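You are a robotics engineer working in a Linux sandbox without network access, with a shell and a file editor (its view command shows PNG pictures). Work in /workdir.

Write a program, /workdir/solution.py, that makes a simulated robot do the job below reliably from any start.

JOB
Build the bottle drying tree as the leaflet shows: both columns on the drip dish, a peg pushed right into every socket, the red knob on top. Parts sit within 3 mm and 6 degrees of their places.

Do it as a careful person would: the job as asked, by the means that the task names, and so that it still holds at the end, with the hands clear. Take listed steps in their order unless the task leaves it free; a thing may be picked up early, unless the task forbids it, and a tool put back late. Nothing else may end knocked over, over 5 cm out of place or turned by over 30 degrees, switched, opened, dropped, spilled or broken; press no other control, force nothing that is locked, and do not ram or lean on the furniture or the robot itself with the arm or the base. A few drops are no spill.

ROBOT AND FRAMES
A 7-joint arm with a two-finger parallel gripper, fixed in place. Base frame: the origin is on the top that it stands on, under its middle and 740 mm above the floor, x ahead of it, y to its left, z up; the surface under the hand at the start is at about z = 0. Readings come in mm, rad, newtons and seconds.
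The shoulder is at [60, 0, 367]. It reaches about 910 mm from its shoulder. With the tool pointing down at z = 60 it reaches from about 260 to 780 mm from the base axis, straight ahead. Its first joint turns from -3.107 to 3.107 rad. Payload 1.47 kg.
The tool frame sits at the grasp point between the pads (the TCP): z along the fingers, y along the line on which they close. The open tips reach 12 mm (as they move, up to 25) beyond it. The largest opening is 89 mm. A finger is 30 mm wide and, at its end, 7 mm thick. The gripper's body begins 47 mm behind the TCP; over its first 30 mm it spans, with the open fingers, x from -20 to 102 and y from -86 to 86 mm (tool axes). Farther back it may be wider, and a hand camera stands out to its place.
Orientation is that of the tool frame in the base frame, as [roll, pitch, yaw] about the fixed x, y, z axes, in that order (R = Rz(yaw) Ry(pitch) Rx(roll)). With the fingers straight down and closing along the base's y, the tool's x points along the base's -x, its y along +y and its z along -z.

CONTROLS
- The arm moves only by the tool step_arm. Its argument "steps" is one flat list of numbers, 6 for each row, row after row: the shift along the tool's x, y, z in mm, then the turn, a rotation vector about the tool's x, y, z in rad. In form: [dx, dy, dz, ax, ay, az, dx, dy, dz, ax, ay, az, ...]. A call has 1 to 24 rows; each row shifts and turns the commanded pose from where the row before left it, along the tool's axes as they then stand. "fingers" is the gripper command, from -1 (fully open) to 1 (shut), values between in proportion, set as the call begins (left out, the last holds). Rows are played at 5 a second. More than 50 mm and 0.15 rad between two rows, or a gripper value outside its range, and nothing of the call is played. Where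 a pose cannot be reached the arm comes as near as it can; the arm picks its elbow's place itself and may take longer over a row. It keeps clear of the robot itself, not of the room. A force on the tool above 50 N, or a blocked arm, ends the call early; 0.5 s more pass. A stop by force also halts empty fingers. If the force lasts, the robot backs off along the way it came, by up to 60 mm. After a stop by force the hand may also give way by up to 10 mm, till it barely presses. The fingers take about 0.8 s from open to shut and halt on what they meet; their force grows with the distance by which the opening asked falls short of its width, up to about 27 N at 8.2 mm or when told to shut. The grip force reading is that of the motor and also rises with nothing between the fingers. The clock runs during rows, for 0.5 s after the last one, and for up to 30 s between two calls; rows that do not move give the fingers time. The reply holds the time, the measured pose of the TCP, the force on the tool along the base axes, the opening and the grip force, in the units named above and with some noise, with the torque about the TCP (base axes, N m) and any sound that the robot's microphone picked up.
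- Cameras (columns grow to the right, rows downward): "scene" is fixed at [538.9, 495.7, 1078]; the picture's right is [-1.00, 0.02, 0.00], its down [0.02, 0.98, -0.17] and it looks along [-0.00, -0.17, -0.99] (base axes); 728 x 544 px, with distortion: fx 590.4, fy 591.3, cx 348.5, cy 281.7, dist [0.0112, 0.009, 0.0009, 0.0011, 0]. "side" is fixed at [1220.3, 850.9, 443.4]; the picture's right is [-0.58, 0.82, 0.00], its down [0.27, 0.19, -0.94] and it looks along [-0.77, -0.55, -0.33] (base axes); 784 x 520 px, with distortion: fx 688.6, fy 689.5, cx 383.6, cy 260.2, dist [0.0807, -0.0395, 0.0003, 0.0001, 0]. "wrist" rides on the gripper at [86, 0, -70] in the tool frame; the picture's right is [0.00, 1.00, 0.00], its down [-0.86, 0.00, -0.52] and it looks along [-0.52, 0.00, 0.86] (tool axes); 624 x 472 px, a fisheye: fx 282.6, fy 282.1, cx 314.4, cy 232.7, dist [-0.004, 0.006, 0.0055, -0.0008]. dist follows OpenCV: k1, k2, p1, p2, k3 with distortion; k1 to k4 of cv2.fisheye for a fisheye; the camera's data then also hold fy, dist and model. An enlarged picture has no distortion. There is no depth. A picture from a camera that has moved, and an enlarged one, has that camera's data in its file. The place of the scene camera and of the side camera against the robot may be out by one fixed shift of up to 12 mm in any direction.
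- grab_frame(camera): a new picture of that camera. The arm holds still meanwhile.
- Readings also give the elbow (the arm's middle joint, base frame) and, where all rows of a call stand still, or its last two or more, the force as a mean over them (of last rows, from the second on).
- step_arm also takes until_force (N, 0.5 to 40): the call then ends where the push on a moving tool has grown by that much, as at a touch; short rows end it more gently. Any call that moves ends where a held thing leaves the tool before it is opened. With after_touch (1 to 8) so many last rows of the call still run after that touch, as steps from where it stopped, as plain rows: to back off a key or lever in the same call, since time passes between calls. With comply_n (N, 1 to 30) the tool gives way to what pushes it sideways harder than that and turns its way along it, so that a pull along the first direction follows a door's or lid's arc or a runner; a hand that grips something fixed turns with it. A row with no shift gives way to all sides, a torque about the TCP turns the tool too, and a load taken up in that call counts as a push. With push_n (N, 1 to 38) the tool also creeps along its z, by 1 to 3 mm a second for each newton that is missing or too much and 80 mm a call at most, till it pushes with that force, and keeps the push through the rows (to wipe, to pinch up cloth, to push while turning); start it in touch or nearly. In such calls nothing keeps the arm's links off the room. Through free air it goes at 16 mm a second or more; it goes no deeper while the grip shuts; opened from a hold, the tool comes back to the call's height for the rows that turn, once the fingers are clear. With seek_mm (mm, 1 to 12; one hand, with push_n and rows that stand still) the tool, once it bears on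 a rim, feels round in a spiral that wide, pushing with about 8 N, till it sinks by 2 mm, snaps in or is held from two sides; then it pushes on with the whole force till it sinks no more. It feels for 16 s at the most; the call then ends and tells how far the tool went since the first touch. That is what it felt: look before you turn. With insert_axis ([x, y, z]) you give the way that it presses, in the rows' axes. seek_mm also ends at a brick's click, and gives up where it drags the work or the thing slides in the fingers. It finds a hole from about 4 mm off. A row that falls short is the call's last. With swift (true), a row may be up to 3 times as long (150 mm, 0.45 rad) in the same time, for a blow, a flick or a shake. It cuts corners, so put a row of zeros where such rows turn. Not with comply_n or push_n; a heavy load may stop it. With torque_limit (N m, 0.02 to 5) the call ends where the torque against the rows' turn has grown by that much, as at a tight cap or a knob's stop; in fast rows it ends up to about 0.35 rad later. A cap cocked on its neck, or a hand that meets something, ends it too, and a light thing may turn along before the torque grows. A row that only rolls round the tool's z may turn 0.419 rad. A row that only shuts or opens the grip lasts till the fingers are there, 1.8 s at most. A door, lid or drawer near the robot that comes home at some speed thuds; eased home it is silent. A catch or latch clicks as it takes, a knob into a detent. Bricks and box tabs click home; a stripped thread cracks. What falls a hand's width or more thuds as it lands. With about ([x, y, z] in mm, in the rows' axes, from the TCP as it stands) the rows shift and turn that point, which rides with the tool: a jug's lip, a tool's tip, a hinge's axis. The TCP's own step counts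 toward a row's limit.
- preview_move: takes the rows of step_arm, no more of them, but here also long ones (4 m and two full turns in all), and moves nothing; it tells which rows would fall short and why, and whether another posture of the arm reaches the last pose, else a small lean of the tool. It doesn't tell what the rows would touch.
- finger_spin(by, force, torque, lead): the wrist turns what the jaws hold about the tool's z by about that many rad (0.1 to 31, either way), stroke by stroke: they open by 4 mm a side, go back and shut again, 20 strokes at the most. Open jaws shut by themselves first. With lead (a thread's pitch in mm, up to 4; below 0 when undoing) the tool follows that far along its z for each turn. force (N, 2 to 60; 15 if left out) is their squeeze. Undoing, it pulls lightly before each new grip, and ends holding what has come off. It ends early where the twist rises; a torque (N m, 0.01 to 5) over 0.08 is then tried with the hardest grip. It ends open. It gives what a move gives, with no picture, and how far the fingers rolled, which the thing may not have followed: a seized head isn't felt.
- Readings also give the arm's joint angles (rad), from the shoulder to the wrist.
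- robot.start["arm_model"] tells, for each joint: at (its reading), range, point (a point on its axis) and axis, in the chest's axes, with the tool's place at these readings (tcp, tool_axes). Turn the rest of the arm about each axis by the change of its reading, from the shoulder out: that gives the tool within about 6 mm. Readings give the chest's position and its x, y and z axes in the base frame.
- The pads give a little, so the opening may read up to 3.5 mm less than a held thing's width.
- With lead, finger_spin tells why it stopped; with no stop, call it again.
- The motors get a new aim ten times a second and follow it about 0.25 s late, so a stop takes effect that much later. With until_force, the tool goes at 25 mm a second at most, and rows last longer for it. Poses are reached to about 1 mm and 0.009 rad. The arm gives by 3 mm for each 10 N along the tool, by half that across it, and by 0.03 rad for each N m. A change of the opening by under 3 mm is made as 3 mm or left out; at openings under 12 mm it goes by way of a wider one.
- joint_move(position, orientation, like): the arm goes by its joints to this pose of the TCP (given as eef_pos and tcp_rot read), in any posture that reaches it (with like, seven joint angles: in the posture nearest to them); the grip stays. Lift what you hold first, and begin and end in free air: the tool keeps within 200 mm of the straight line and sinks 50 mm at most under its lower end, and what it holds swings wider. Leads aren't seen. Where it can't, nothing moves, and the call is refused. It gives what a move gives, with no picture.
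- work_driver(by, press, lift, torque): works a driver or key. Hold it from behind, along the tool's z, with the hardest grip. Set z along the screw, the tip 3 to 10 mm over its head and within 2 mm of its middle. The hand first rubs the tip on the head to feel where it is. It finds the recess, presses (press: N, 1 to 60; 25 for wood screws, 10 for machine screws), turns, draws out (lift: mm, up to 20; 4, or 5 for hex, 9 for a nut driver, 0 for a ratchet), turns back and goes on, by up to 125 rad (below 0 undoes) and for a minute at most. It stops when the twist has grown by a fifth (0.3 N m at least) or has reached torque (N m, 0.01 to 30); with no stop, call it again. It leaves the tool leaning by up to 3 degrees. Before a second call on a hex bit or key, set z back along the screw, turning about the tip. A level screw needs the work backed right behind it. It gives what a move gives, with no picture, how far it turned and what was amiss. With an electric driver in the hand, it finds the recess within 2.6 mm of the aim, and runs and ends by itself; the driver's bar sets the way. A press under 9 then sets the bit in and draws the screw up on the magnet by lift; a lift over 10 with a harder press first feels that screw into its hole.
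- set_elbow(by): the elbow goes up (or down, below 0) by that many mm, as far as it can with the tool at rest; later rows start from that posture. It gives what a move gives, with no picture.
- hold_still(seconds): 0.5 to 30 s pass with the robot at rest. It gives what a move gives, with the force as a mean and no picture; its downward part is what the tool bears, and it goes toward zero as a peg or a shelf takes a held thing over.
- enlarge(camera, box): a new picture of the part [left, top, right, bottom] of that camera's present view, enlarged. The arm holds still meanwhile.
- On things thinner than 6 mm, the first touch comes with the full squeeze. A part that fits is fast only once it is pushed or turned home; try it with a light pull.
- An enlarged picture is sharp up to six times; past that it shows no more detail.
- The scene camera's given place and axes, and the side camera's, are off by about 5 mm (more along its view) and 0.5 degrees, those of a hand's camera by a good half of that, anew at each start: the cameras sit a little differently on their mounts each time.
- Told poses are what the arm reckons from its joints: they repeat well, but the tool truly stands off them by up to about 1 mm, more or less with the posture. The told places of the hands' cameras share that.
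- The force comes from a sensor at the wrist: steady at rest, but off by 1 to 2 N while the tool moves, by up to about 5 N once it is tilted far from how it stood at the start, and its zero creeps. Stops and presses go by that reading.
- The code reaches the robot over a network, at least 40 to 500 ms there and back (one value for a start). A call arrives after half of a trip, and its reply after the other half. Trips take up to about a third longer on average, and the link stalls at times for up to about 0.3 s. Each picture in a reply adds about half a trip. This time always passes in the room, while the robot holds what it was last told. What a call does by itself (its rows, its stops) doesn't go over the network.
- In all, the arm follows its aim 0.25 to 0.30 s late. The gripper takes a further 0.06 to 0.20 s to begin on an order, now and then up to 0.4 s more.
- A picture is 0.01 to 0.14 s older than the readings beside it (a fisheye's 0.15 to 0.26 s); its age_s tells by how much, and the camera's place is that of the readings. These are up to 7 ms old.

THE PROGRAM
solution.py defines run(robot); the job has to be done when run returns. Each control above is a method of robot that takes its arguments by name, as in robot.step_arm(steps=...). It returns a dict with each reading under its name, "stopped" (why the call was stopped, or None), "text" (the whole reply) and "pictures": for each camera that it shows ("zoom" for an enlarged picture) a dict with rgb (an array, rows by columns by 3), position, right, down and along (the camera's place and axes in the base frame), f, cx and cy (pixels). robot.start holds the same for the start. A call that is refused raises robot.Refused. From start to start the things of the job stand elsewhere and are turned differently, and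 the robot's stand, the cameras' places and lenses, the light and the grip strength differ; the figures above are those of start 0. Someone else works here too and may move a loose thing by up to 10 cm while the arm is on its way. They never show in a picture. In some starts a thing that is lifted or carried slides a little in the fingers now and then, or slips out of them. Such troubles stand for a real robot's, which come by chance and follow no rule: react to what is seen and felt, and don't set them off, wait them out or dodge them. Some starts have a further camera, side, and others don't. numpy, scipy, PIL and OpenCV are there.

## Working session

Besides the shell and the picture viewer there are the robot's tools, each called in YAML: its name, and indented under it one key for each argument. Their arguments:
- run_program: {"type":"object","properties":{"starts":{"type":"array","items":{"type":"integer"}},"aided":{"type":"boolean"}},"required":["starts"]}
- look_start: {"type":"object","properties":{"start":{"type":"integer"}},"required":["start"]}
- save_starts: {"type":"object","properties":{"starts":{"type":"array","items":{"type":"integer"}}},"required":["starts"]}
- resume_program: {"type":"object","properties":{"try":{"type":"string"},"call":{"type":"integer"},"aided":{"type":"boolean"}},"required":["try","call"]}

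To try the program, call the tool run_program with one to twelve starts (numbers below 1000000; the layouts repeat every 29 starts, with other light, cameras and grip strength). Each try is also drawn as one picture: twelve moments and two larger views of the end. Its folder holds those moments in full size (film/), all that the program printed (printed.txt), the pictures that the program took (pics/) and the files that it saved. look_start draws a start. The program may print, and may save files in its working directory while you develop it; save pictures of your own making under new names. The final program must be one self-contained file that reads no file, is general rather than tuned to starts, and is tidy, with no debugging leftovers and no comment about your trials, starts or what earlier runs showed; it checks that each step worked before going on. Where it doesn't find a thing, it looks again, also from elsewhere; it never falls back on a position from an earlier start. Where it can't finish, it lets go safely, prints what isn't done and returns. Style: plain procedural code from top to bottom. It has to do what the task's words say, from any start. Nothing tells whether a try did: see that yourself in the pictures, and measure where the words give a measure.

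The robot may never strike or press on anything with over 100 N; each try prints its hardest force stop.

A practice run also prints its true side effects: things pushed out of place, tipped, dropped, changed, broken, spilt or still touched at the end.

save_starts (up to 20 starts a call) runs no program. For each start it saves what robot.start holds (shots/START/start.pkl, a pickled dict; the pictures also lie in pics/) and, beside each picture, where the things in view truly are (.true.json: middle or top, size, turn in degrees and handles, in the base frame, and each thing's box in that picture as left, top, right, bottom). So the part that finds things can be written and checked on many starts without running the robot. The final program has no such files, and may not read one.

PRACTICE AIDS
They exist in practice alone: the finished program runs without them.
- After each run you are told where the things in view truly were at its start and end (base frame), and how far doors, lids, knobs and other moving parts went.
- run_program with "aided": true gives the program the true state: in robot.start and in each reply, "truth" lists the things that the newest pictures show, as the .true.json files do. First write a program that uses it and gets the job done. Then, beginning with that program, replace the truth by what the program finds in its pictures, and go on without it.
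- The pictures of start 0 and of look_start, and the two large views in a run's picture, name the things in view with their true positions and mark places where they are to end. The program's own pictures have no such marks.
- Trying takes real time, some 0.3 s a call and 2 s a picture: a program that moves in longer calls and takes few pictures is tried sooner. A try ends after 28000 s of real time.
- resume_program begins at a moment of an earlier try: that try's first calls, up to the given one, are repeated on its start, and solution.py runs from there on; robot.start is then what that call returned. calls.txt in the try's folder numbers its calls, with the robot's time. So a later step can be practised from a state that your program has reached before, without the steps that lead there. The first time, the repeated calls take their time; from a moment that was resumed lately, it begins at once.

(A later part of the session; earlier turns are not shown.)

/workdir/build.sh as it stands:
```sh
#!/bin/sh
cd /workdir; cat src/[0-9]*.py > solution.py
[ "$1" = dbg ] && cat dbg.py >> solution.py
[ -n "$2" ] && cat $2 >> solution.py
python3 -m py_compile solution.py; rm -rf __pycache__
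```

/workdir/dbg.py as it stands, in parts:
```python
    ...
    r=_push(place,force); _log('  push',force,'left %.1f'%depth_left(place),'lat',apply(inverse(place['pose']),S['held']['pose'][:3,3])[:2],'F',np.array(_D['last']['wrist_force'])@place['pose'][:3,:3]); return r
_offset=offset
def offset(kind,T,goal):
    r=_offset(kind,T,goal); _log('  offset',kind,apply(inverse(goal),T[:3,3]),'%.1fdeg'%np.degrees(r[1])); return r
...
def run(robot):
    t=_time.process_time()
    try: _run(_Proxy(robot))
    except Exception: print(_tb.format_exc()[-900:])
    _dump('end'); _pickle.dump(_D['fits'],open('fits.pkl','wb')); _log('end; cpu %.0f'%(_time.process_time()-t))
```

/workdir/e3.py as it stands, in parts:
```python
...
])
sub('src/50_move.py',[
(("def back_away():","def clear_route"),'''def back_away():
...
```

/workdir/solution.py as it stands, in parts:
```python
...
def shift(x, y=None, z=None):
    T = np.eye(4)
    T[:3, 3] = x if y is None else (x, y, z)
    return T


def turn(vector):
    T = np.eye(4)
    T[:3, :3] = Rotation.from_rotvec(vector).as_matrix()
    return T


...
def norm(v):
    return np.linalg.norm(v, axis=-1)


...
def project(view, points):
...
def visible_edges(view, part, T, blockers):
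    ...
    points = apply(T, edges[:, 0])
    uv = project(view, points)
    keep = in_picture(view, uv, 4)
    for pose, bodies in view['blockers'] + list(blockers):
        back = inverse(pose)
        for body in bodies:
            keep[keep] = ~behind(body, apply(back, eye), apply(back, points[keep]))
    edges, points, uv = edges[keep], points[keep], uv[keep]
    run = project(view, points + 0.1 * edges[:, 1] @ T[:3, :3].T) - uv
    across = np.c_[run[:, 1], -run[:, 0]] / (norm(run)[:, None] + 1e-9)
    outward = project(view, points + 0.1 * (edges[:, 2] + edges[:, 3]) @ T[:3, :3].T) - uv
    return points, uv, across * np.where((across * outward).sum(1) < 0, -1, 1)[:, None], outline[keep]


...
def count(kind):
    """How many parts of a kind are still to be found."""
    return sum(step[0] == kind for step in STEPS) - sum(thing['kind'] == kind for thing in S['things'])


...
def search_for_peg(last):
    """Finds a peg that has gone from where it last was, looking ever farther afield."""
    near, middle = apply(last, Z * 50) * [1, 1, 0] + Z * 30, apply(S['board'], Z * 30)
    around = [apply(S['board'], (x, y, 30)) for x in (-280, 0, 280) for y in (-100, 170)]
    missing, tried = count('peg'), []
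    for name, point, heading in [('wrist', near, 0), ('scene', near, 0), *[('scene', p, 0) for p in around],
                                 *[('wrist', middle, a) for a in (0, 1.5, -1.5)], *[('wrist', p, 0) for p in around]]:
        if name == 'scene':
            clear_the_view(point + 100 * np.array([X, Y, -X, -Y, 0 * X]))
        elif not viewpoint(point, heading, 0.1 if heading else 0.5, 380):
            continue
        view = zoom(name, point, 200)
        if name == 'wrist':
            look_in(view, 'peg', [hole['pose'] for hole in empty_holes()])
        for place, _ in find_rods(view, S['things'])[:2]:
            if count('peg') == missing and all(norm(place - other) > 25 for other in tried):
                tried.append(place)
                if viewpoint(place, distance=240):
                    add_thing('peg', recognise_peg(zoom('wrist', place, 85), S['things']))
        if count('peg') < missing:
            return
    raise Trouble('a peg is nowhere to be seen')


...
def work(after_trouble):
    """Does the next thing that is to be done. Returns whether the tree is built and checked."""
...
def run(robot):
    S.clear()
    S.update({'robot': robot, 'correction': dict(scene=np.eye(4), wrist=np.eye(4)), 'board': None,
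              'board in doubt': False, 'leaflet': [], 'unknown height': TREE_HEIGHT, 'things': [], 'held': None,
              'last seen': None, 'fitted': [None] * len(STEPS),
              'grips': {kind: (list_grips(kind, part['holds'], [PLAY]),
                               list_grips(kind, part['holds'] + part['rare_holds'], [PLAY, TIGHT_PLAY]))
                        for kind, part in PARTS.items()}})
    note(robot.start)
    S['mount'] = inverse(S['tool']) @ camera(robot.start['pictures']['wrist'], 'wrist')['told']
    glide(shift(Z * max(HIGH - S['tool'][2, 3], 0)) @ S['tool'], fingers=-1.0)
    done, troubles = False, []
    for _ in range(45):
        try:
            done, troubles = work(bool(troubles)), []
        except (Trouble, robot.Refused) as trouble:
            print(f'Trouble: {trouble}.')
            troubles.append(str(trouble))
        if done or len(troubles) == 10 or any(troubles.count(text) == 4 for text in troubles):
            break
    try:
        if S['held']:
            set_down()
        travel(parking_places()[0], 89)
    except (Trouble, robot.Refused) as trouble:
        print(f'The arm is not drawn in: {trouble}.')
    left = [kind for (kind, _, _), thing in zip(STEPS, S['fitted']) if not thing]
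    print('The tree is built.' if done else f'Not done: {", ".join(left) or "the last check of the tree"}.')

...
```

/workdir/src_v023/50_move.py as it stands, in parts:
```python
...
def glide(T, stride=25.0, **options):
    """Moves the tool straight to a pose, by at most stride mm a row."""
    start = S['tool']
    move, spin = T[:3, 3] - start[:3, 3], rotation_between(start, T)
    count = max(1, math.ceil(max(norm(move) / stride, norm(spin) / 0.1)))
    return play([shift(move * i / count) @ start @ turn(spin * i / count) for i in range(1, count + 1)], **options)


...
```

run_program:
  starts: [0,2,4,7,10,12,16,21]

```text
start 0: the program ran to its end; ended at 1138 s after 448 calls; force stops 0; side effects: none; picture: runs/024_start0/film.png
truly, at the start (base frame, mm): drip dish middle [532.0, 263.0, 45.0], turned -179.0 degrees; green column middle [861.0, 337.0, 70.0], turned 78.0 degrees; white peg middle [696.0, 345.0, 62.0], turned -179.0 degrees; white peg middle [696.0, 299.0, 62.0], turned -179.0 degrees; white peg middle [697.0, 253.0, 62.0], turned -179.0 degrees; white peg middle [697.0, 207.0, 62.0], turned -179.0 degrees; green column middle [242.0, 403.0, 58.0], turned 38.0 degrees; white peg middle [366.0, 342.0, 62.0], turned -179.0 degrees; white peg middle [366.0, 296.0, 62.0], turned -179.0 degrees; white peg middle [367.0, 250.0, 62.0], turned -179.0 degrees; white peg middle [367.0, 204.0, 62.0], turned -179.0 degrees; red top knob middle [263.0, 200.0, 43.0], turned -68.0 degrees; leaflet middle [538.0, -105.0, 133.0], turned 179.0 degrees; tree board middle [532.0, 208.0, 17.0], turned -179.0 degrees
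truly, at the end (base frame, mm): drip dish middle [532.0, 263.0, 45.0], turned -180.0 degrees; green column middle [532.0, 264.0, 200.0], turned 137.0 degrees; white peg middle [688.0, 335.0, 84.0], turned -167.0 degrees; white peg middle [574.0, 224.0, 211.0], turned 96.0 degrees; white peg middle [492.0, 222.0, 210.0], turned 128.0 degrees; white peg middle [490.0, 303.0, 210.0], turned -125.0 degrees; green column middle [532.0, 264.0, 110.0], turned 1.0 degrees; white peg middle [533.0, 206.0, 121.0], turned 72.0 degrees; white peg middle [474.0, 263.0, 120.0], turned 166.0 degrees; white peg middle [531.0, 321.0, 120.0], turned 49.0 degrees; white peg middle [589.0, 264.0, 121.0], turned 88.0 degrees; red top knob middle [263.0, 200.0, 43.0], turned -69.0 degrees
truly, parts that move: spinner crank turns from 0 (shut) to 360 (open) degrees: -0 at the start, -0 to -0 on the way, -0 at the end; spinner lid turns from 0 (shut) to 95 (open) degrees: -0 at the start, -0 to -0 on the way, -0 at the end
[67] STOP forced drop step 2 [465.6 306.5 118. ] t22.1 h84 y-19.0
Trouble: the peg slipped out of the fingers.
[232] STOP forced drop step 9 [689.5 337.9  62.7] t3.9 h42 y2.9
Trouble: the peg slipped out of the fingers.
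Trouble: the peg is not where it was.
Trouble: the peg is not where it was.
Trouble: the peg is not where it was.
Trouble: the peg is not where it was.
Not done: peg, knob.
[448] end; cpu 546

start 2: the program ran to its end; ended at 631 s after 345 calls; force stops 0; side effects: none; picture: runs/024_start2/film.png
truly, at the start (base frame, mm): drip dish middle [472.0, 227.0, 45.0], turned -179.0 degrees; green column middle [766.0, 385.0, 58.0], turned -170.0 degrees; white peg middle [635.0, 309.0, 62.0], turned -179.0 degrees; white peg middle [636.0, 263.0, 62.0], turned -179.0 degrees; white peg middle [637.0, 217.0, 62.0], turned -179.0 degrees; white peg middle [637.0, 171.0, 62.0], turned -179.0 degrees; green column middle [194.0, 379.0, 58.0], turned 105.0 degrees; white peg middle [305.0, 304.0, 62.0], turned -179.0 degrees; white peg middle [306.0, 258.0, 62.0], turned -179.0 degrees; white peg middle [307.0, 212.0, 62.0], turned -179.0 degrees; white peg middle [307.0, 166.0, 62.0], turned -179.0 degrees; red top knob middle [237.0, 188.0, 43.0], turned -179.0 degrees; tree board middle [472.0, 172.0, 17.0], turned -179.0 degrees
truly, at the end (base frame, mm): drip dish middle [472.0, 227.0, 45.0], turned -179.0 degrees; green column middle [471.0, 227.0, 200.0], turned 136.0 degrees; white peg middle [432.0, 185.0, 211.0], turned -114.0 degrees; white peg middle [430.0, 267.0, 210.0], turned -142.0 degrees; white peg middle [511.0, 268.0, 211.0], turned 136.0 degrees; white peg middle [513.0, 187.0, 210.0], turned -107.0 degrees; green column middle [472.0, 227.0, 110.0], turned 91.0 degrees; white peg middle [473.0, 169.0, 120.0], turned -7.0 degrees; white peg middle [414.0, 226.0, 121.0], turned 94.0 degrees; white peg middle [470.0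, 284.0, 121.0], turned 180.0 degrees; white peg middle [529.0, 228.0, 120.0], turned 100.0 degrees; red top knob middle [472.0, 227.0, 263.0], turned -178.0 degrees; tree board middle [472.0, 172.0, 17.0], turned -179.0 degrees
truly, parts that move: cheese mill lid turns from 0 (shut) to 100 (open) degrees: -0 at the start, -0 to -0 on the way, -0 at the end
[105] STOP forced drop step 4 [304.9 304.9 148.5] t0.3 h77 y1.6
Trouble: the peg slipped out of the fingers.
[199] STOP forced drop step 6 [565.7 164.1 122. ] t21.0 h-35 y-0.3
Trouble: the peg slipped out of the fingers.
The tree is built.
[345] end; cpu 159

start 4: the program ran to its end; ended at 1425 s after 448 calls; force stops 0; side effects: none; picture: runs/024_start4/film.png
truly, at the start (base frame, mm): drip dish middle [499.0, 311.0, 45.0], turned 178.0 degrees; green column middle [763.0, 409.0, 70.0], turned 66.0 degrees; white peg middle [666.0, 385.0, 62.0], turned 178.0 degrees; white peg middle [665.0, 339.0, 62.0], turned 178.0 degrees; white peg middle [663.0, 293.0, 62.0], turned 178.0 degrees; white peg middle [661.0, 247.0, 62.0], turned 178.0 degrees; green column middle [239.0, 388.0, 70.0], turned 125.0 degrees; white peg middle [337.0, 397.0, 62.0], turned 178.0 degrees; white peg middle [335.0, 351.0, 62.0], turned 178.0 degrees; white peg middle [333.0, 305.0, 62.0], turned 178.0 degrees; white peg middle [332.0, 259.0, 62.0], turned 178.0 degrees; red top knob middle [237.0, 214.0, 43.0], turned -62.0 degrees; tree board middle [497.0, 256.0, 17.0], turned 178.0 degrees
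truly, at the end (base frame, mm): drip dish middle [499.0, 311.0, 45.0], turned 178.0 degrees; green column middle [499.0, 312.0, 200.0], turned 44.0 degrees; white peg middle [666.0, 385.0, 62.0], turned 178.0 degrees; white peg middle [665.0, 339.0, 62.0], turned 178.0 degrees; white peg middle [663.0, 293.0, 62.0], turned 178.0 degrees; white peg middle [636.0, 44.0, 6.0], turned 87.0 degrees; green column middle [499.0, 311.0, 110.0], turned 89.0 degrees; white peg middle [498.0, 254.0, 121.0], turned 80.0 degrees; white peg middle [441.0, 312.0, 120.0], turned -140.0 degrees; white peg middle [500.0, 369.0, 121.0], turned -146.0 degrees; white peg middle [556.0, 310.0, 120.0], turned 40.0 degrees; red top knob middle [237.0, 214.0, 43.0], turned -62.0 degrees; leaflet middle [528.0, -56.0, 133.0], turned 177.0 degrees
[43] STOP forced drop step 1 [475.  298.2 211.6] t26.5 h21 y-61.2
Trouble: the peg slipped out of the fingers.
[159] STOP forced drop step 6 [626.  232.8  84. ] t0.0 h-86 y-2.2
Trouble: the peg slipped out of the fingers.
Trouble: a peg is nowhere to be seen.
Trouble: a peg is nowhere to be seen.
Trouble: a peg is nowhere to be seen.
Trouble: a peg is nowhere to be seen.
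Not done: peg, peg, peg, peg, knob.
[448] end; cpu 838

start 7: the program ran to its end; ended at 493 s after 290 calls; force stops 0; side effects: none; picture: runs/024_start7/film.png
truly, at the start (base frame, mm): drip dish middle [506.0, 312.0, 45.0], turned -178.0 degrees; green column middle [745.0, 398.0, 70.0], turned 7.0 degrees; white peg middle [669.0, 397.0, 62.0], turned -178.0 degrees; white peg middle [670.0, 351.0, 62.0], turned -178.0 degrees; white peg middle [671.0, 305.0, 62.0], turned -178.0 degrees; white peg middle [672.0, 259.0, 62.0], turned -178.0 degrees; green column middle [220.0, 376.0, 70.0], turned -101.0 degrees; white peg middle [339.0, 388.0, 62.0], turned -178.0 degrees; white peg middle [340.0, 342.0, 62.0], turned -178.0 degrees; white peg middle [341.0, 296.0, 62.0], turned -178.0 degrees; white peg middle [343.0, 250.0, 62.0], turned -178.0 degrees; red top knob middle [254.0, 200.0, 43.0], turned -178.0 degrees; tree board middle [507.0, 257.0, 17.0], turned -178.0 degrees; leaflet middle [511.0, -45.0, 133.0], turned 180.0 degrees
truly, at the end (base frame, mm): drip dish middle [506.0, 312.0, 45.0], turned -178.0 degrees; green column middle [506.0, 312.0, 200.0], turned -44.0 degrees; white peg middle [466.0, 271.0, 211.0], turned 136.0 degrees; white peg middle [465.0, 352.0, 211.0], turned -135.0 degrees; white peg middle [547.0, 354.0, 210.0], turned 60.0 degrees; white peg middle [548.0, 272.0, 210.0], turned -161.0 degrees; green column middle [506.0, 312.0, 110.0], turned -89.0 degrees; white peg middle [564.0, 313.0, 121.0], turned 115.0 degrees; white peg middle [507.0, 255.0, 121.0], turned 93.0 degrees; white peg middle [448.0, 311.0, 120.0], turned -116.0 degrees; white peg middle [505.0, 370.0, 120.0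], turned 132.0 degrees; red top knob middle [507.0, 312.0, 263.0], turned 179.0 degrees; leaflet middle [511.0, -45.0, 133.0], turned 180.0 degrees; cheese mill presser middle [150.0, -275.0, 352.0], slid to -0.0 (shut 0.0, open 38.0)
truly, parts that move: cheese mill presser slides from 0 (shut) to 38 (open) mm: -0 at the start, -0 to -0 on the way, -0 at the end
[104] STOP forced drop step 4 [363.6 466.6 167.8] t11.1 h-40 y2.4
Trouble: the peg slipped out of the fingers.
[186] STOP forced drop step 7 [577.4 337.7 218.6] t32.8 h52 y-33.1
Trouble: the peg slipped out of the fingers.
[252] STOP refused joint_move it found no way there; nothing moved
The tree is built.
[290] end; cpu 49

start 10: the program ran to its end; ended at 485 s after 306 calls; force stops 0; side effects: none; picture: runs/024_start10/film.png
truly, at the start (base frame, mm): drip dish middle [508.0, 271.0, 45.0], turned -174.0 degrees; green column middle [760.0, 446.0, 58.0], turned 4.0 degrees; white peg middle [664.0, 367.0, 62.0], turned -174.0 degrees; white peg middle [669.0, 321.0, 62.0], turned -174.0 degrees; white peg middle [673.0, 275.0, 62.0], turned -174.0 degrees; white peg middle [678.0, 230.0, 62.0], turned -174.0 degrees; green column middle [227.0, 390.0, 58.0], turned 32.0 degrees; white peg middle [336.0, 335.0, 62.0], turned -174.0 degrees; white peg middle [340.0, 289.0, 62.0], turned -174.0 degrees; white peg middle [345.0, 243.0, 62.0], turned -174.0 degrees; white peg middle [349.0, 197.0, 62.0], turned -174.0 degrees; red top knob middle [259.0, 178.0, 43.0], turned -26.0 degrees; tree board middle [513.0, 216.0, 17.0], turned -174.0 degrees
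truly, at the end (base frame, mm): drip dish middle [508.0, 271.0, 45.0], turned -174.0 degrees; green column middle [508.0, 272.0, 200.0], turned 52.0 degrees; white peg middle [553.0, 236.0, 211.0], turned 88.0 degrees; white peg middle [472.0, 226.0, 210.0], turned 93.0 degrees; white peg middle [463.0, 307.0, 210.0], turned 156.0 degrees; white peg middle [544.0, 317.0, 210.0], turned 133.0 degrees; green column middle [508.0, 271.0, 110.0], turned 6.0 degrees; white peg middle [514.0, 214.0, 121.0], turned 94.0 degrees; white peg middle [451.0, 265.0, 120.0], turned 105.0 degrees; white peg middle [502.0, 329.0, 120.0], turned -147.0 degrees; white peg middle [565.0, 278.0, 121.0], turned 95.0 degrees; red top knob middle [508.0, 272.0, 263.0], turned 7.0 degrees
[67] STOP forced drop step 2 [384.9 278.4 109.3] t7.4 h75 y5.6
Trouble: the peg slipped out of the fingers.
[183] STOP forced drop step 7 [677.4 277.7 142. ] t0.4 h69 y5.5
Trouble: the peg slipped out of the fingers.
The tree is built.
[306] end; cpu 50

start 12: the program ran to its end; ended at 1337 s after 402 calls; force stops 0; side effects: bt peg4 on the floor; picture: runs/024_start12/film.png
truly, at the start (base frame, mm): drip dish middle [469.0, 277.0, 45.0], turned -178.0 degrees; green column middle [731.0, 436.0, 58.0], turned 113.0 degrees; white peg middle [631.0, 362.0, 62.0], turned -178.0 degrees; white peg middle [633.0, 316.0, 62.0], turned -178.0 degrees; white peg middle [634.0, 270.0, 62.0], turned -178.0 degrees; white peg middle [635.0, 224.0, 62.0], turned -178.0 degrees; green column middle [164.0, 491.0, 40.0], turned 53.0 degrees; white peg middle [301.0, 352.0, 62.0], turned -178.0 degrees; white peg middle [303.0, 306.0, 62.0], turned -178.0 degrees; white peg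 middle [304.0, 261.0, 62.0], turned -178.0 degrees; white peg middle [305.0, 215.0, 62.0], turned -178.0 degrees; red top knob middle [235.0, 236.0, 43.0], turned -178.0 degrees; leaflet middle [559.0, -92.0, 133.0], turned -177.0 degrees; tree board middle [470.0, 222.0, 17.0], turned -178.0 degrees
truly, at the end (base frame, mm): drip dish middle [469.0, 277.0, 45.0], turned -178.0 degrees; green column middle [687.0, 489.0, 58.0], turned 110.0 degrees; white peg middle [631.0, 362.0, 62.0], turned -178.0 degrees; white peg middle [633.0, 316.0, 62.0], turned -178.0 degrees; white peg middle [634.0, 270.0, 62.0], turned -178.0 degrees; white peg middle [635.0, 224.0, 62.0], turned -178.0 degrees; green column middle [469.0, 277.0, 110.0], turned 1.0 degrees; white peg middle [872.0, 1907.0, -734.0], turned 99.0 degrees; white peg middle [470.0, 220.0, 121.0], turned 90.0 degrees; white peg middle [411.0, 276.0, 120.0], turned -115.0 degrees; white peg middle [467.0, 335.0, 120.0], turned -170.0 degrees; red top knob middle [235.0, 236.0, 43.0], turned -178.0 degrees
[103] STOP forced drop step 4 [386.2 414.1 127.8] t17.9 h-4 y-19.7
Trouble: the peg slipped out of the fingers.
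Trouble: a peg is nowhere to be seen.
Trouble: a peg is nowhere to be seen.
Trouble: a peg is nowhere to be seen.
Trouble: a peg is nowhere to be seen.
Not done: peg, column, peg, peg, peg, peg, knob.
[402] end; cpu 858

start 16: the program ran to its end; ended at 592 s after 322 calls; force stops 0; side effects: none; picture: runs/024_start16/film.png
truly, at the start (base frame, mm): drip dish middle [479.0, 261.0, 45.0], turned -180.0 degrees; green column middle [740.0, 374.0, 70.0], turned -153.0 degrees; white peg middle [644.0, 341.0, 62.0], turned -180.0 degrees; white peg middle [644.0, 295.0, 62.0], turned -180.0 degrees; white peg middle [645.0, 249.0, 62.0], turned -180.0 degrees; white peg middle [645.0, 203.0, 62.0], turned -180.0 degrees; green column middle [158.0, 501.0, 29.0], turned -157.0 degrees; white peg middle [314.0, 340.0, 62.0], turned -180.0 degrees; white peg middle [314.0, 294.0, 62.0], turned -180.0 degrees; white peg middle [315.0, 248.0, 62.0], turned -180.0 degrees; white peg middle [315.0, 202.0, 62.0], turned -180.0 degrees; red top knob middle [220.0, 172.0, 43.0], turned 26.0 degrees; tree board middle [480.0, 206.0, 17.0], turned -180.0 degrees
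truly, at the end (base frame, mm): drip dish middle [479.0, 261.0, 45.0], turned -180.0 degrees; green column middle [479.0, 261.0, 200.0], turned -135.0 degrees; white peg middle [520.0, 220.0, 210.0], turned -143.0 degrees; white peg middle [439.0, 220.0, 211.0], turned -81.0 degrees; white peg middle [438.0, 302.0, 210.0], turned -126.0 degrees; white peg middle [520.0, 302.0, 210.0], turned 144.0 degrees; green column middle [479.0, 261.0, 110.0], turned -90.0 degrees; white peg middle [479.0, 318.0, 120.0], turned -171.0 degrees; white peg middle [537.0, 261.0, 120.0], turned 99.0 degrees; white peg middle [480.0, 203.0, 120.0], turned 76.0 degrees; white peg middle [422.0, 261.0, 120.0], turned 42.0 degrees; red top knob middle [480.0, 261.0, 263.0], turned 0.0 degrees
[45] STOP forced drop step 1 [321.9 200.4  51.4] t3.0 h146 y5.7
Trouble: the peg slipped out of the fingers.
[228] STOP forced drop step 9 [632.3 305.2  88.1] t6.7 h-26 y-10.6
Trouble: the peg slipped out of the fingers.
The tree is built.
[322] end; cpu 51

start 21: the program ran to its end; ended at 542 s after 325 calls; force stops 0; side effects: none; picture: runs/024_start21/film.png
truly, at the start (base frame, mm): drip dish middle [425.0, 320.0, 45.0], turned -180.0 degrees; green column middle [687.0, 475.0, 58.0], turned -159.0 degrees; white peg middle [589.0, 400.0, 62.0], turned -180.0 degrees; white peg middle [590.0, 354.0, 62.0], turned -180.0 degrees; white peg middle [590.0, 308.0, 62.0], turned -180.0 degrees; white peg middle [590.0, 262.0, 62.0], turned -180.0 degrees; green column middle [171.0, 392.0, 70.0], turned 35.0 degrees; white peg middle [259.0, 400.0, 62.0], turned -180.0 degrees; white peg middle [260.0, 354.0, 62.0], turned -180.0 degrees; white peg middle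 [260.0, 308.0, 62.0], turned -180.0 degrees; white peg middle [260.0, 262.0, 62.0], turned -180.0 degrees; red top knob middle [169.0, 207.0, 43.0], turned -106.0 degrees; leaflet middle [510.0, -40.0, 133.0], turned 177.0 degrees; spinner crank middle [458.0, -345.0, 282.0], turned to -0.0 degrees (shut 0.0, open 360.0); spinner lid middle [410.0, -347.0, 243.0], turned to -0.0 degrees (shut 0.0, open 95.0); salad spinner middle [410.0, -337.0, 174.0], turned 0.0 degrees
truly, at the end (base frame, mm): drip dish middle [425.0, 320.0, 45.0], turned -180.0 degrees; green column middle [425.0, 320.0, 200.0], turned -135.0 degrees; white peg middle [465.0, 280.0, 211.0], turned 132.0 degrees; white peg middle [384.0, 279.0, 210.0], turned -176.0 degrees; white peg middle [384.0, 361.0, 210.0], turned -126.0 degrees; white peg middle [465.0, 361.0, 210.0], turned 144.0 degrees; green column middle [425.0, 320.0, 110.0], turned 0.0 degrees; white peg middle [425.0, 262.0, 120.0], turned 75.0 degrees; white peg middle [367.0, 320.0, 120.0], turned -117.0 degrees; white peg middle [424.0, 378.0, 120.0], turned -27.0 degrees; white peg middle [482.0, 320.0, 120.0], turned 82.0 degrees; red top knob middle [425.0, 320.0, 263.0], turned -90.0 degrees
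truly, parts that move: spinner crank turns from 0 (shut) to 360 (open) degrees: -0 at the start, -0 to -0 on the way, -0 at the end; spinner lid turns from 0 (shut) to 95 (open) degrees: -0 at the start, -0 to -0 on the way, -0 at the end
[66] STOP forced drop step 2 [260.4 312.9 115.8] t0.7 h-90 y0.5
Trouble: the peg slipped out of the fingers.
[210] STOP forced drop step 8 [529.1 343.  232.3] t18.0 h-148 y30.5
Trouble: the peg slipped out of the fingers.
The tree is built.
[325] end; cpu 53
```

View /workdir/runs/024_start4/film.png

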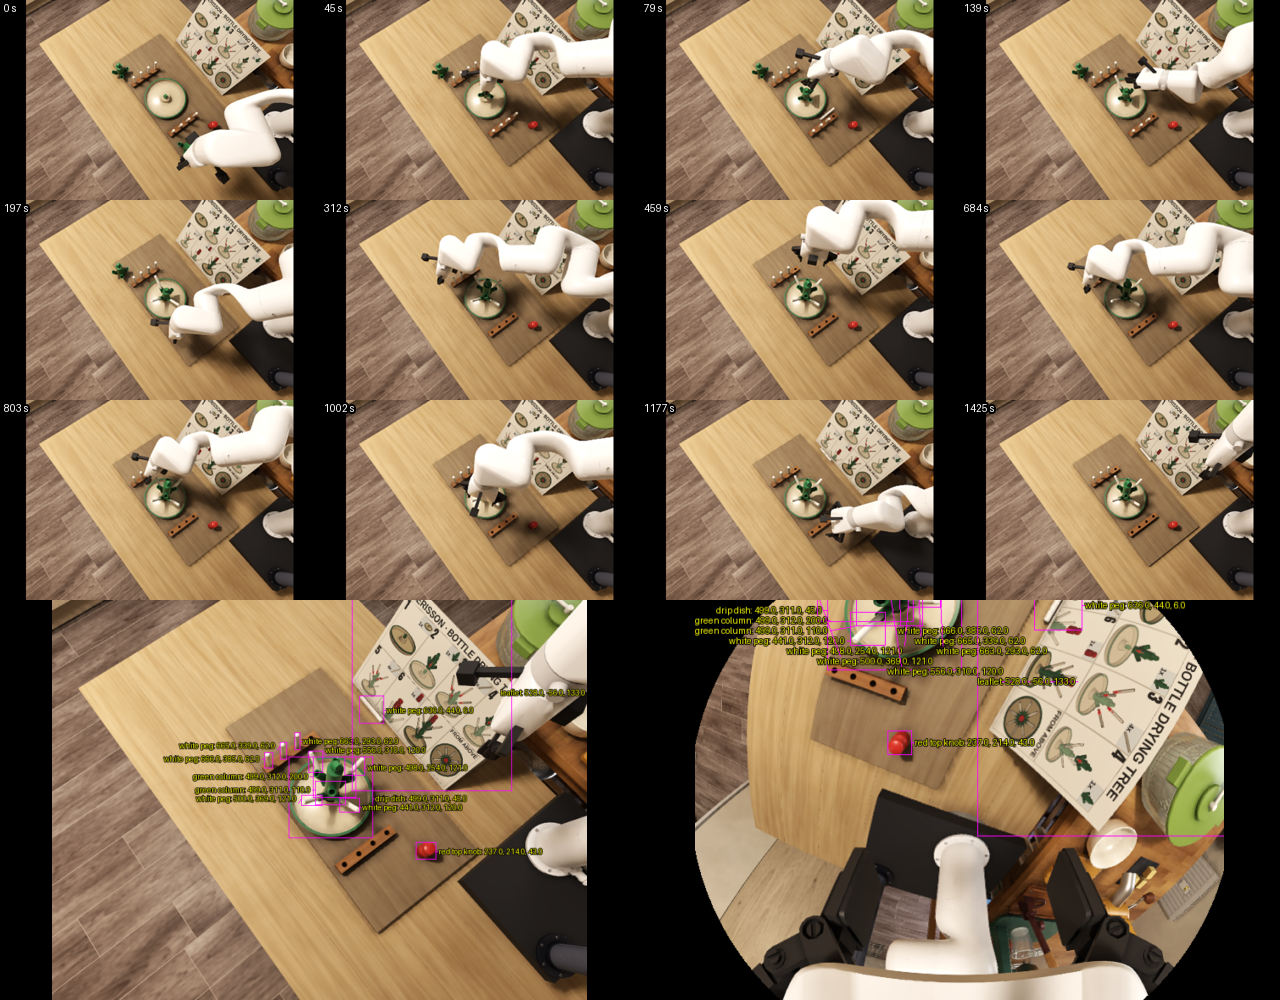

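```bash
cd /workdir; grep -n -A60 'forced drop step 9' runs/024_start0/log.txt | cut -c1-190 | head -70; ls runs/024_start0/pics | tail -60 | tr '\n' ' '
```

```text
150:[232|370] STOP forced drop step 9 [689.5 337.9  62.7] t3.9 h42 y2.9
151-[234|373] TROUBLE the peg slipped out of the fingers
152-[237|377]   fit peg wrist 237 0.00 [365.3 341.6  12.3] t0.0 h2 y0.7 moved [0. 0. 0.] 0.0deg
153-[237|377]   fit peg wrist 237 0.00 [365.3 341.6  32.3] t0.0 h2 y0.7 moved [0. 0. 0.] 0.0deg
154-[237|377]   fit peg wrist 237 0.00 [365.8 295.6  12.3] t0.0 h2 y0.7 moved [0. 0. 0.] 0.0deg
155-[237|377]   fit peg wrist 237 0.00 [365.8 295.6  32.3] t0.0 h2 y0.7 moved [0. 0. 0.] 0.0deg
156-[237|377]   fit peg wrist 237 0.00 [366.4 249.6  12.3] t0.0 h2 y0.7 moved [0. 0. 0.] 0.0deg
157-[237|377]   fit peg wrist 237 0.00 [366.4 249.6  32.3] t0.0 h2 y0.7 moved [0. 0. 0.] 0.0deg
158-[237|377]   fit peg wrist 237 0.00 [366.9 203.6  12.3] t0.0 h2 y0.7 moved [0. 0. 0.] 0.0deg
159-[237|377]   fit peg wrist 237 0.00 [366.9 203.6  32.3] t0.0 h2 y0.7 moved [0. 0. 0.] 0.0deg
160-[237|377]   fit peg wrist 237 0.47 [695.2 345.4  12.7] t1.5 h-150 y0.7 moved [-0.1 -0.   0.4] 1.5deg
161-[237|377]   fit peg wrist 237 0.45 [695.1 345.   31.3] t1.4 h-110 y0.7 moved [-0.2 -0.5 -0.9] 1.4deg
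162-[237|377]   fit peg wrist 237 0.50 [695.8 299.7  12.1] t4.9 h99 y0.7 moved [-0.   0.2 -0.1] 4.9deg
163-[237|377]   fit peg wrist 237 0.47 [695.2 301.3  31.5] t4.8 h108 y0.7 moved [-0.6  1.8 -0.8] 4.8deg
164-[237|377]   fit peg wrist 237 0.25 [696.1 253.7  11. ] t6.7 h128 y0.9 moved [-0.2  0.3 -1.3] 6.7deg
165-[237|377]   fit peg wrist 237 0.28 [695.9 253.1  32. ] t4.7 h-152 y0.4 moved [-0.4 -0.4 -0.2] 4.8deg
166-[237|377]   fit peg wrist 237 0.19 [696.9 207.6  11.2] t2.1 h94 y0.5 moved [ 0.   0.1 -1. ] 2.1deg
167-[237|377]   fit peg wrist 237 0.13 [696.9 207.3  32.5] t0.5 h-95 y0.6 moved [ 0.  -0.2  0.2] 0.5deg
168-[239|385]   fit peg wrist 239 0.43 [603.6 293.9  18.5] t90.1 h26 y-152.0 moved [-2.   6.4  0.2] 3.9deg
169-[239|385]   fit peg wrist 239 0.37 [617.9 288.1  21.1] t77.9 h34 y30.0 moved [ 6.6 -2.7  3.4] 3.7deg
170-[239|385]   fit peg wrist 239 0.46 [609.7 296.9  38.5] t102.2 h26 y-150.0 moved [-1.7  6.1  0. ] 3.9deg
171-[239|385]   fit peg wrist 239 0.44 [619.1 288.9  22.6] t70.0 h34 y29.6 moved [-0.2 -6.5  5.7] 6.1deg
172-[239|385]   fit peg wrist 239 0.48 [617.8 300.9  59.2] t115.4 h26 y-150.0 moved [-1.5  5.4  0.1] 3.6deg
173-[239|385]   fit peg wrist 239 0.33 [635.5 299.8  22.8] t49.9 h34 y29.8 moved [ 1.5 -4.1  7.7] 5.7deg
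174-[239|385]   fit peg wrist 239 0.43 [636.9 301.1  85.9] t135.4 h33 y-150.0 moved [ 2.8 -2.9  0.1] 2.5deg
175-[239|385]   fit peg wrist 239 0.30 [679.7 373.9  18.4] t90.1 h1 y-179.7 moved [-3.   3.4  0.1] 0.6deg
176-[239|385]   fit peg wrist 239 0.28 [682.5 373.9  19.4] t79.3 h0 y-0.0 moved [-2.7  3.1  1.7] 1.3deg
177-[239|385]   fit peg wrist 239 0.26 [684.2 372.3  43.3] t103.7 h2 y-179.9 moved [-1.   1.5  4.7] 2.3deg
178-[239|385]   fit peg wrist 239 0.29 [685.4 373.9  17.3] t65.9 h0 y-0.0 moved [-4.6  2.8  0.4] 0.9deg
179-[239|385]   fit peg wrist 239 0.35 [694.3 373.7  63.6] t117.5 h1 y-180.0 moved [4.3 2.5 4.5] 2.6deg
180-[239|385]   fit peg wrist 239 0.30 [697.8 374.1  15.5] t46.0 h0 y-0.0 moved [-3.9  2.4  0.4] 1.0deg
181-[239|385]   fit peg wrist 239 0.36 [700.3 373.7  82.1] t132.1 h1 y180.0 moved [-1.4  2.1 -3.7] 3.0deg
182-[241|394]   fit peg wrist 241 0.19 [598.4 313.6  19.7] t90.8 h14 y-164.1 moved [-2.   8.5  1.5] 4.3deg
183-[241|394]   fit peg wrist 241 0.28 [598.3 314.1  15.6] t75.8 h13 y17.7 moved [-6.6  7.3 -2.1] 5.0deg
184-[241|394]   fit peg wrist 241 0.18 [602.8 314.6  39.9] t102.7 h14 y-162.1 moved [-2.1  7.9  1.4] 4.1deg
185-[241|394]   fit peg wrist 241 0.20 [613.1 308.1  12.7] t61.1 h20 y18.1 moved [ 1.4 -1.1 -4.2] 4.3deg
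186-[241|394]   fit peg wrist 241 0.17 [612.6 316.9  58.6] t115.4 h14 y-162.0 moved [ 0.8  7.8 -0.5] 3.7deg
187-[241|394]   fit peg wrist 241 0.25 [622.2 319.8  22.8] t49.5 h13 y18.2 moved [-3.5  5.9  7.7] 5.7deg
188-[241|394]   fit peg wrist 241 0.14 [620.9 319.   89.4] t135.0 h14 y-162.0 moved [-4.8  5.1  3.6] 2.9deg
189-[241|394]   fit peg wrist 241 0.37 [620.8 300.3   9.3] t82.4 h27 y25.6 moved [-4.3 -9.  -9. ] 8.3deg
190-[241|394]   fit peg wrist 241 0.26 [623.9 302.1  14.8] t75.7 h27 y24.2 moved [-4.7 -8.6 -2.9] 3.8deg
191-[241|394]   fit peg wrist 241 0.28 [620.8 300.6  26.3] t93.9 h27 y-159.1 moved [ -7.8 -10.1 -12.2] 8.6deg
192-[241|394]   fit peg wrist 241 0.26 [633.2 306.7  15.6] t62.0 h27 y24.2 moved [-1.3 -6.4 -1.3] 4.3deg
193-[241|394]   fit peg wrist 241 0.37 [641.  311.1  58.4] t116.6 h27 y-155.9 moved [ 6.6 -2.  -0.7] 3.0deg
194-[241|394]   fit peg wrist 241 0.36 [645.5 313.1  16.3] t47.9 h27 y23.9 moved [-1.2 -5.2  1.2] 3.8deg
195-[241|394]   fit peg wrist 241 0.29 [655.4 318.2  87. ] t138.9 h28 y-155.9 moved [ 8.7 -0.1  1.2] 4.6deg
196-[245|412]   fit peg wrist 245 0.07 [696.9 335.7  18.9] t89.9 h156 y155.8 moved [1.6 2.9 0.6] 0.5deg
197-[245|412]   fit peg wrist 245 0.09 [698.6 334.1  18. ] t77.9 h155 y156.0 moved [1.5 2.3 0.3] 0.7deg
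198-[245|412]   fit peg wrist 245 0.10 [695.4 332.7  39.2] t102.5 h154 y-24.0 moved [-1.6  0.8  0.7] 2.0deg
199-[245|412]   fit peg wrist 245 0.08 [698.8 334.1  16.9] t64.8 h154 y156.0 moved [2.3 2.  0. ] 1.4deg
200-[245|412]   fit peg wrist 245 0.17 [694.3 332.6  59. ] t114.7 h154 y-24.0 moved [-2.3  0.6 -0.1] 2.1deg
201-[245|412]   fit peg wrist 245 0.13 [692.5 336.8  15.4] t45.0 h156 y156.0 moved [1.6 2.3 0.3] 0.3deg
202-[245|412]   fit peg wrist 245 0.23 [695.2 331.1  84.7] t131.5 h147 y-23.7 moved [ 4.3 -3.4 -1.1] 7.6deg
203-[245|412]   fit peg wrist 245 0.11 [708.2 320.9  20.4] t85.5 h150 y149.9 moved [-12.3   5.    2.2] 4.5deg
204-[245|412]   fit peg wrist 245 0.21 [709.  317.2  16. ] t76.5 h148 y149.9 moved [-12.1   1.6  -1.7] 2.6deg
205-[245|412]   fit peg wrist 245 0.14 [712.5 324.   37.6] t100.2 h150 y-30.0 moved [-8.6  8.4 -0.9] 1.8deg
206-[245|412]   fit peg wrist 245 0.29 [708.4 322.2  16.4] t60.9 h146 y149.7 moved [-11.2   5.6  -0.4] 5.4deg
207-[245|412]   fit peg wrist 245 0.17 [709.4 321.2  58.2] t113.7 h146 y-29.9 moved [-10.2   4.6  -0.9] 4.2deg
208-[245|412]   fit peg wrist 245 0.23 [706.8 323.2  10.2] t38.3 h146 y149.8 moved [-6.2  2.7 -4.9] 7.2deg
209-[245|412]   fit peg wrist 245 0.20 [715.9 316.8  87.4] t137.1 h146 y-30.1 moved [ 2.9 -3.8  1.6] 3.7deg
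210-[247|420]   fit peg wrist 247 0.45 [623.1 281.8  18.3] t90.0 h40 y40.9 moved [-2.1  3.2 -0. ] 2.0deg
441_zoom.json 441_zoom.png 444_zoom.json 444_zoom.png 445_scene.json 445_scene.png 448_zoom.json 448_zoom.png 450_zoom.json 450_zoom.png 452_zoom.json 452_zoom.png 454_zoom.json 454_zoom.png 456_zoom.json 456_zoom.png 458_zoom.json 458_zoom.png 459_zoom.json 459_zoom.png 463_zoom.json 463_zoom.png 466_zoom.json 466_zoom.png 468_zoom.json 468_zoom.png 470_zoom.json 470_zoom.png 472_zoom.json 472_zoom.png 474_zoom.json 474_zoom.png 476_zoom.json 476_zoom.png 478_zoom.json 478_zoom.png 479_zoom.json 479_zoom.png 481_zoom.json 481_zoom.png 482_zoom.json 482_zoom.png 485_zoom.json 485_zoom.png 486_zoom.json 486_zoom.png 488_zoom.json 488_zoom.png 490_zoom.json 490_zoom.png 493_zoom.json 493_zoom.png 496_zoom.json 496_zoom.png 498_zoom.json 498_zoom.png 500_zoom.json 500_zoom.png 503_zoom.json 503_zoom.png 
```

```bash
cd /workdir; ./build.sh; awk 'length>120{print FILENAME": "FNR": "length}' solution.py; python3 - <<'E'
import ast,collections,re
src=open('/workdir/solution.py').read(); t=ast.parse(src)
loads=collections.Counter(n.id for n in ast.walk(t) if isinstance(n,ast.Name) and isinstance(n.ctx,ast.Load))
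for n in t.body:
    names=[]
    if isinstance(n,(ast.FunctionDef,ast.ClassDef)): names=[n.name]
    elif isinstance(n,ast.Assign): names=[x.id for tg in n.targets for x in ast.walk(tg) if isinstance(x,ast.Name)]
    elif isinstance(n,(ast.Import,ast.ImportFrom)): names=[a.asname or a.name for a in n.names]
    for x in names:
        if not loads[x]: print('unused global',x)
for f in ast.walk(t):
    if isinstance(f,ast.FunctionDef):
        ld={n.id for n in ast.walk(f) if isinstance(n,ast.Name) and isinstance(n.ctx,ast.Load)}
        st={n.id for n in ast.walk(f) if isinstance(n,ast.Name) and isinstance(n.ctx,ast.Store)}|{a.arg for a in f.args.args}
        u=st-ld-{'_'}
        if u: print(f.name,'unused',u)
        glob={n.name for n in t.body if isinstance(n,ast.FunctionDef)}
        sh=(st&glob)
        if sh: print(f.name,'shadows',sh)
print(collections.Counter(re.findall(r"S\['([a-z ]+)'\]",src)))
print([l for l in src.split('\n') if '#' in l and not l.startswith('# ---')])
E
grep -n 'open(\|truth\|pickle\|import ' solution.py; grep -c '' solution.py
```

```text
solid shadows {'count'}
placed shadows {'obstacles'}
room shadows {'obstacles'}
visible_edges shadows {'run'}
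nearest_edges shadows {'offset'}
fit shadows {'offset'}
calibrate shadows {'offset'}
find_patches shadows {'count'}
ground shadows {'level'}
recognise shadows {'count'}
list_grips shadows {'play'}
grip_costs shadows {'play'}
choose_grip shadows {'swing'}
glide shadows {'count'}
refine shadows {'offset'}
best shadows {'swing'}
Counter({'board': 42, 'tool': 30, 'held': 24, 'fitted': 20, 'things': 19, 'opening': 10, 'q': 9, 'unknown height': 7, 'robot': 7, 'correction': 4, 'last seen': 4, 'board in doubt': 4, 'mount': 3, 'peg': 2, 'leaflet': 2, 'grips': 2, 'column': 2})
['S = {}  # the robot, its newest readings and all that is known about the things', 'YAW_PLAY = 2.2 * DEG  # how far a part turns either way on a spigot', "# The leaflet's steps: the kind of part, the earlier step that carries it (None: the dish) and its place on that.", "# The board's frame lies on the table under the dish, with y pointing away from the leaflet.", "# Leans of the tool on a lying peg, each with the depth at which the fingertips' corners stay just off the ground.", '# For each kind of part: its looks, its bulk, the turns that leave it as it is, how it may lie (tilt, roll),', '# and how it may be held, as a rule and in a tight spot (a frame on it, its width there, fingertips beyond that', '# frame, headings and leans of the tool in degrees, reluctance).', 'STAND_OFF = 65.0  # how far the open hand stands back from a part to look at it', 'PLAY, TIGHT_PLAY = 22.0, 9.0  # how much wider than the part the fingers open', 'HIGH = 400.0  # at this height the fingers are above everything on the table', 'LOOSE_HEIGHT, TREE_HEIGHT = 135.0, 295.0  # how high things that are not found yet may stand']
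7:import math
9:import cv2
10:import numpy as np
11:from scipy.ndimage import gaussian_filter1d, maximum_filter1d
12:from scipy.spatial.transform import Rotation
1713
```

```bash
cd /workdir; python3 - <<'E'
import re,glob
def ren(text):
    text=text.replace("missing, tried = count('peg'), []","lost, tried = count('peg'), []").replace("count('peg') == missing","count('peg') == lost").replace("count('peg') < missing","count('peg') < lost")
    for a,b in (('count','missing'),('play','step_through'),('offset','deviation'),('swing','go_by_joints'),('level','levelled'),('obstacles','scenery')):
        text=re.sub(r'(?<![\w.])%s\('%a,b+'(',text)
    return text
for f in glob.glob('src/*.py'):
    s=ren(open(f).read())
    s=s.replace("""    run = project(view, points + 0.1 * edges[:, 1] @ T[:3, :3].T) - uv
    across = np.c_[run[:, 1], -run[:, 0]] / (norm(run)[:, None] + 1e-9)""","""    along = project(view, points + 0.1 * edges[:, 1] @ T[:3, :3].T) - uv
    across = np.c_[along[:, 1], -along[:, 0]] / (norm(along)[:, None] + 1e-9)""")
    s=s.replace("""    done, troubles = False, []
    for _ in range(45):
        try:
            done, troubles = work(bool(troubles)), []
        except (Trouble, robot.Refused) as trouble:""","""    done, troubles, failures = False, [], (Trouble, robot.Refused, np.linalg.LinAlgError, cv2.error)
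    for _ in range(45):
        try:
            done, troubles = work(bool(troubles)), []
        except failures as trouble:""").replace("""    except (Trouble, robot.Refused) as trouble:
        print(f'The arm""","""    except failures as trouble:
        print(f'The arm""")
    open(f,'w').write(s)
s=open('dbg.py').read().replace('_offset=offset','_offset=deviation').replace('def offset(','def deviation('); open('dbg.py','w').write(s)
E
./build.sh; awk 'length>120{print FILENAME": "FNR": "length}' solution.py; cat src_v023/[0-9]*.py > /tmp/old.py; diff /tmp/old.py solution.py | grep '^>' | cut -c1-150
```

```text
solution.py: 993: 123
>     along = project(view, points + 0.1 * edges[:, 1] @ T[:3, :3].T) - uv
>     across = np.c_[along[:, 1], -along[:, 0]] / (norm(along)[:, None] + 1e-9)
> def scenery(without=None):
>     kind, around = thing['kind'], scenery(thing)
>     cost, joints = place_costs(thing['kind'], place, grip, scenery(), leeway=2.5)
>     thing, around = S['held'], scenery()
>     gaps = room(centres, scenery()) - radii
> def step_through(poses, **options):
>     return step_through([shift(move * i / count) @ start @ turn(spin * i / count) for i in range(1, count + 1)], **options)
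> def go_by_joints(a, b):
>         return go_by_joints(a, (a + b) / 2) or go_by_joints((a + b) / 2, b)
>         return step_through(forward(sweep([a, b]))[0][1:])
>         if step_through(forward(piece)[0]):
>     around = scenery()
>     if any(go_by_joints(a, b) for a, b in zip(corners, corners[1:])) or not arrived(q):
>     gaps = np.minimum(room(centres, scenery()), centres[..., 2] - S['unknown height']) - radii
>     return levelled(board)
> def levelled(T):
> def missing(kind):
>         for point in find_patches(view, kind, S['things']) if missing(kind) else []:
>             if missing(kind):
>         if missing(kind) and all(norm(t['pose'][:3, 3] - place[:3, 3]) > 8 for t in S['things'] if t['kind'] == kind):
>     if missing(kind) and S['last seen'] is not None:
>             if missing(kind) and norm(apply(inverse(T), S['last seen'][:3, 3]) * [2.5, 2.5, 1]) < 130:
>     if missing('column') or missing('knob'):
>         if (missing('column') or missing('knob')) and viewpoint(apply(S['board'], (x, y, 40)), heading, distance=420):
>     while missing('peg'):
>     lost, tried = missing('peg'), []
>             if missing('peg') == lost and all(norm(place - other) > 25 for other in tried):
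>         if missing('peg') < lost:
> def deviation(kind, T, goal):
>                 grip_costs(kind, T, way_out_of(thing), grip, scenery(thing), choice['leeway'] + 1.5)[0][0, 0]):
>     guess = goal @ levelled(inverse(goal) @ shift(goal[:3, 3] - thing['pose'][:3, 3]) @ thing['pose'])
>     distance, angle = deviation(thing['kind'], T, goal)
>     if max(deviation('column', T, S['board'] @ turn(Z * a * DEG))[1] for T, a in zip(seen, (0, 45))) < 1.3 * DEG:
>     step_through([turn_about(foot, axis * a * DEG) @ tool for a in range(1, 16)], torque_limit=0.15)
>     done, troubles, failures = False, [], (Trouble, robot.Refused, np.linalg.LinAlgError, cv2.error)
>         except failures as trouble:
>     except failures as trouble:
```

```bash
cd /workdir; python3 - <<'E'
p='src/50_move.py'; s=open(p).read()
s=s.replace("""    count = max(1, math.ceil(max(norm(move) / stride, norm(spin) / 0.1)))
    return step_through([shift(move * i / count) @ start @ turn(spin * i / count) for i in range(1, count + 1)], **options)""","""    count = max(1, math.ceil(max(norm(move) / stride, norm(spin) / 0.1)))
    shares = np.arange(1, count + 1) / count
    return step_through([shift(move * share) @ start @ turn(spin * share) for share in shares], **options)""")
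open(p,'w').write(s)
E
./build.sh; awk 'length>120{print FILENAME": "FNR": "length}' solution.py; tail -25 solution.py; md5sum solution.py; cp -r src src_v025
```

```text
              'board in doubt': False, 'leaflet': [], 'unknown height': TREE_HEIGHT, 'things': [], 'held': None,
              'last seen': None, 'fitted': [None] * len(STEPS),
              'grips': {kind: (list_grips(kind, part['holds'], [PLAY]),
                               list_grips(kind, part['holds'] + part['rare_holds'], [PLAY, TIGHT_PLAY]))
                        for kind, part in PARTS.items()}})
    note(robot.start)
    S['mount'] = inverse(S['tool']) @ camera(robot.start['pictures']['wrist'], 'wrist')['told']
    glide(shift(Z * max(HIGH - S['tool'][2, 3], 0)) @ S['tool'], fingers=-1.0)
    done, troubles, failures = False, [], (Trouble, robot.Refused, np.linalg.LinAlgError, cv2.error)
    for _ in range(45):
        try:
            done, troubles = work(bool(troubles)), []
        except failures as trouble:
            print(f'Trouble: {trouble}.')
            troubles.append(str(trouble))
        if done or len(troubles) == 10 or any(troubles.count(text) == 4 for text in troubles):
            break
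    try:
        if S['held']:
            set_down()
        travel(parking_places()[0], 89)
    except failures as trouble:
        print(f'The arm is not drawn in: {trouble}.')
    left = [kind for (kind, _, _), thing in zip(STEPS, S['fitted']) if not thing]
    print('The tree is built.' if done else f'Not done: {", ".join(left) or "the last check of the tree"}.')
4546281368261f354addc735ea179216  solution.py
```

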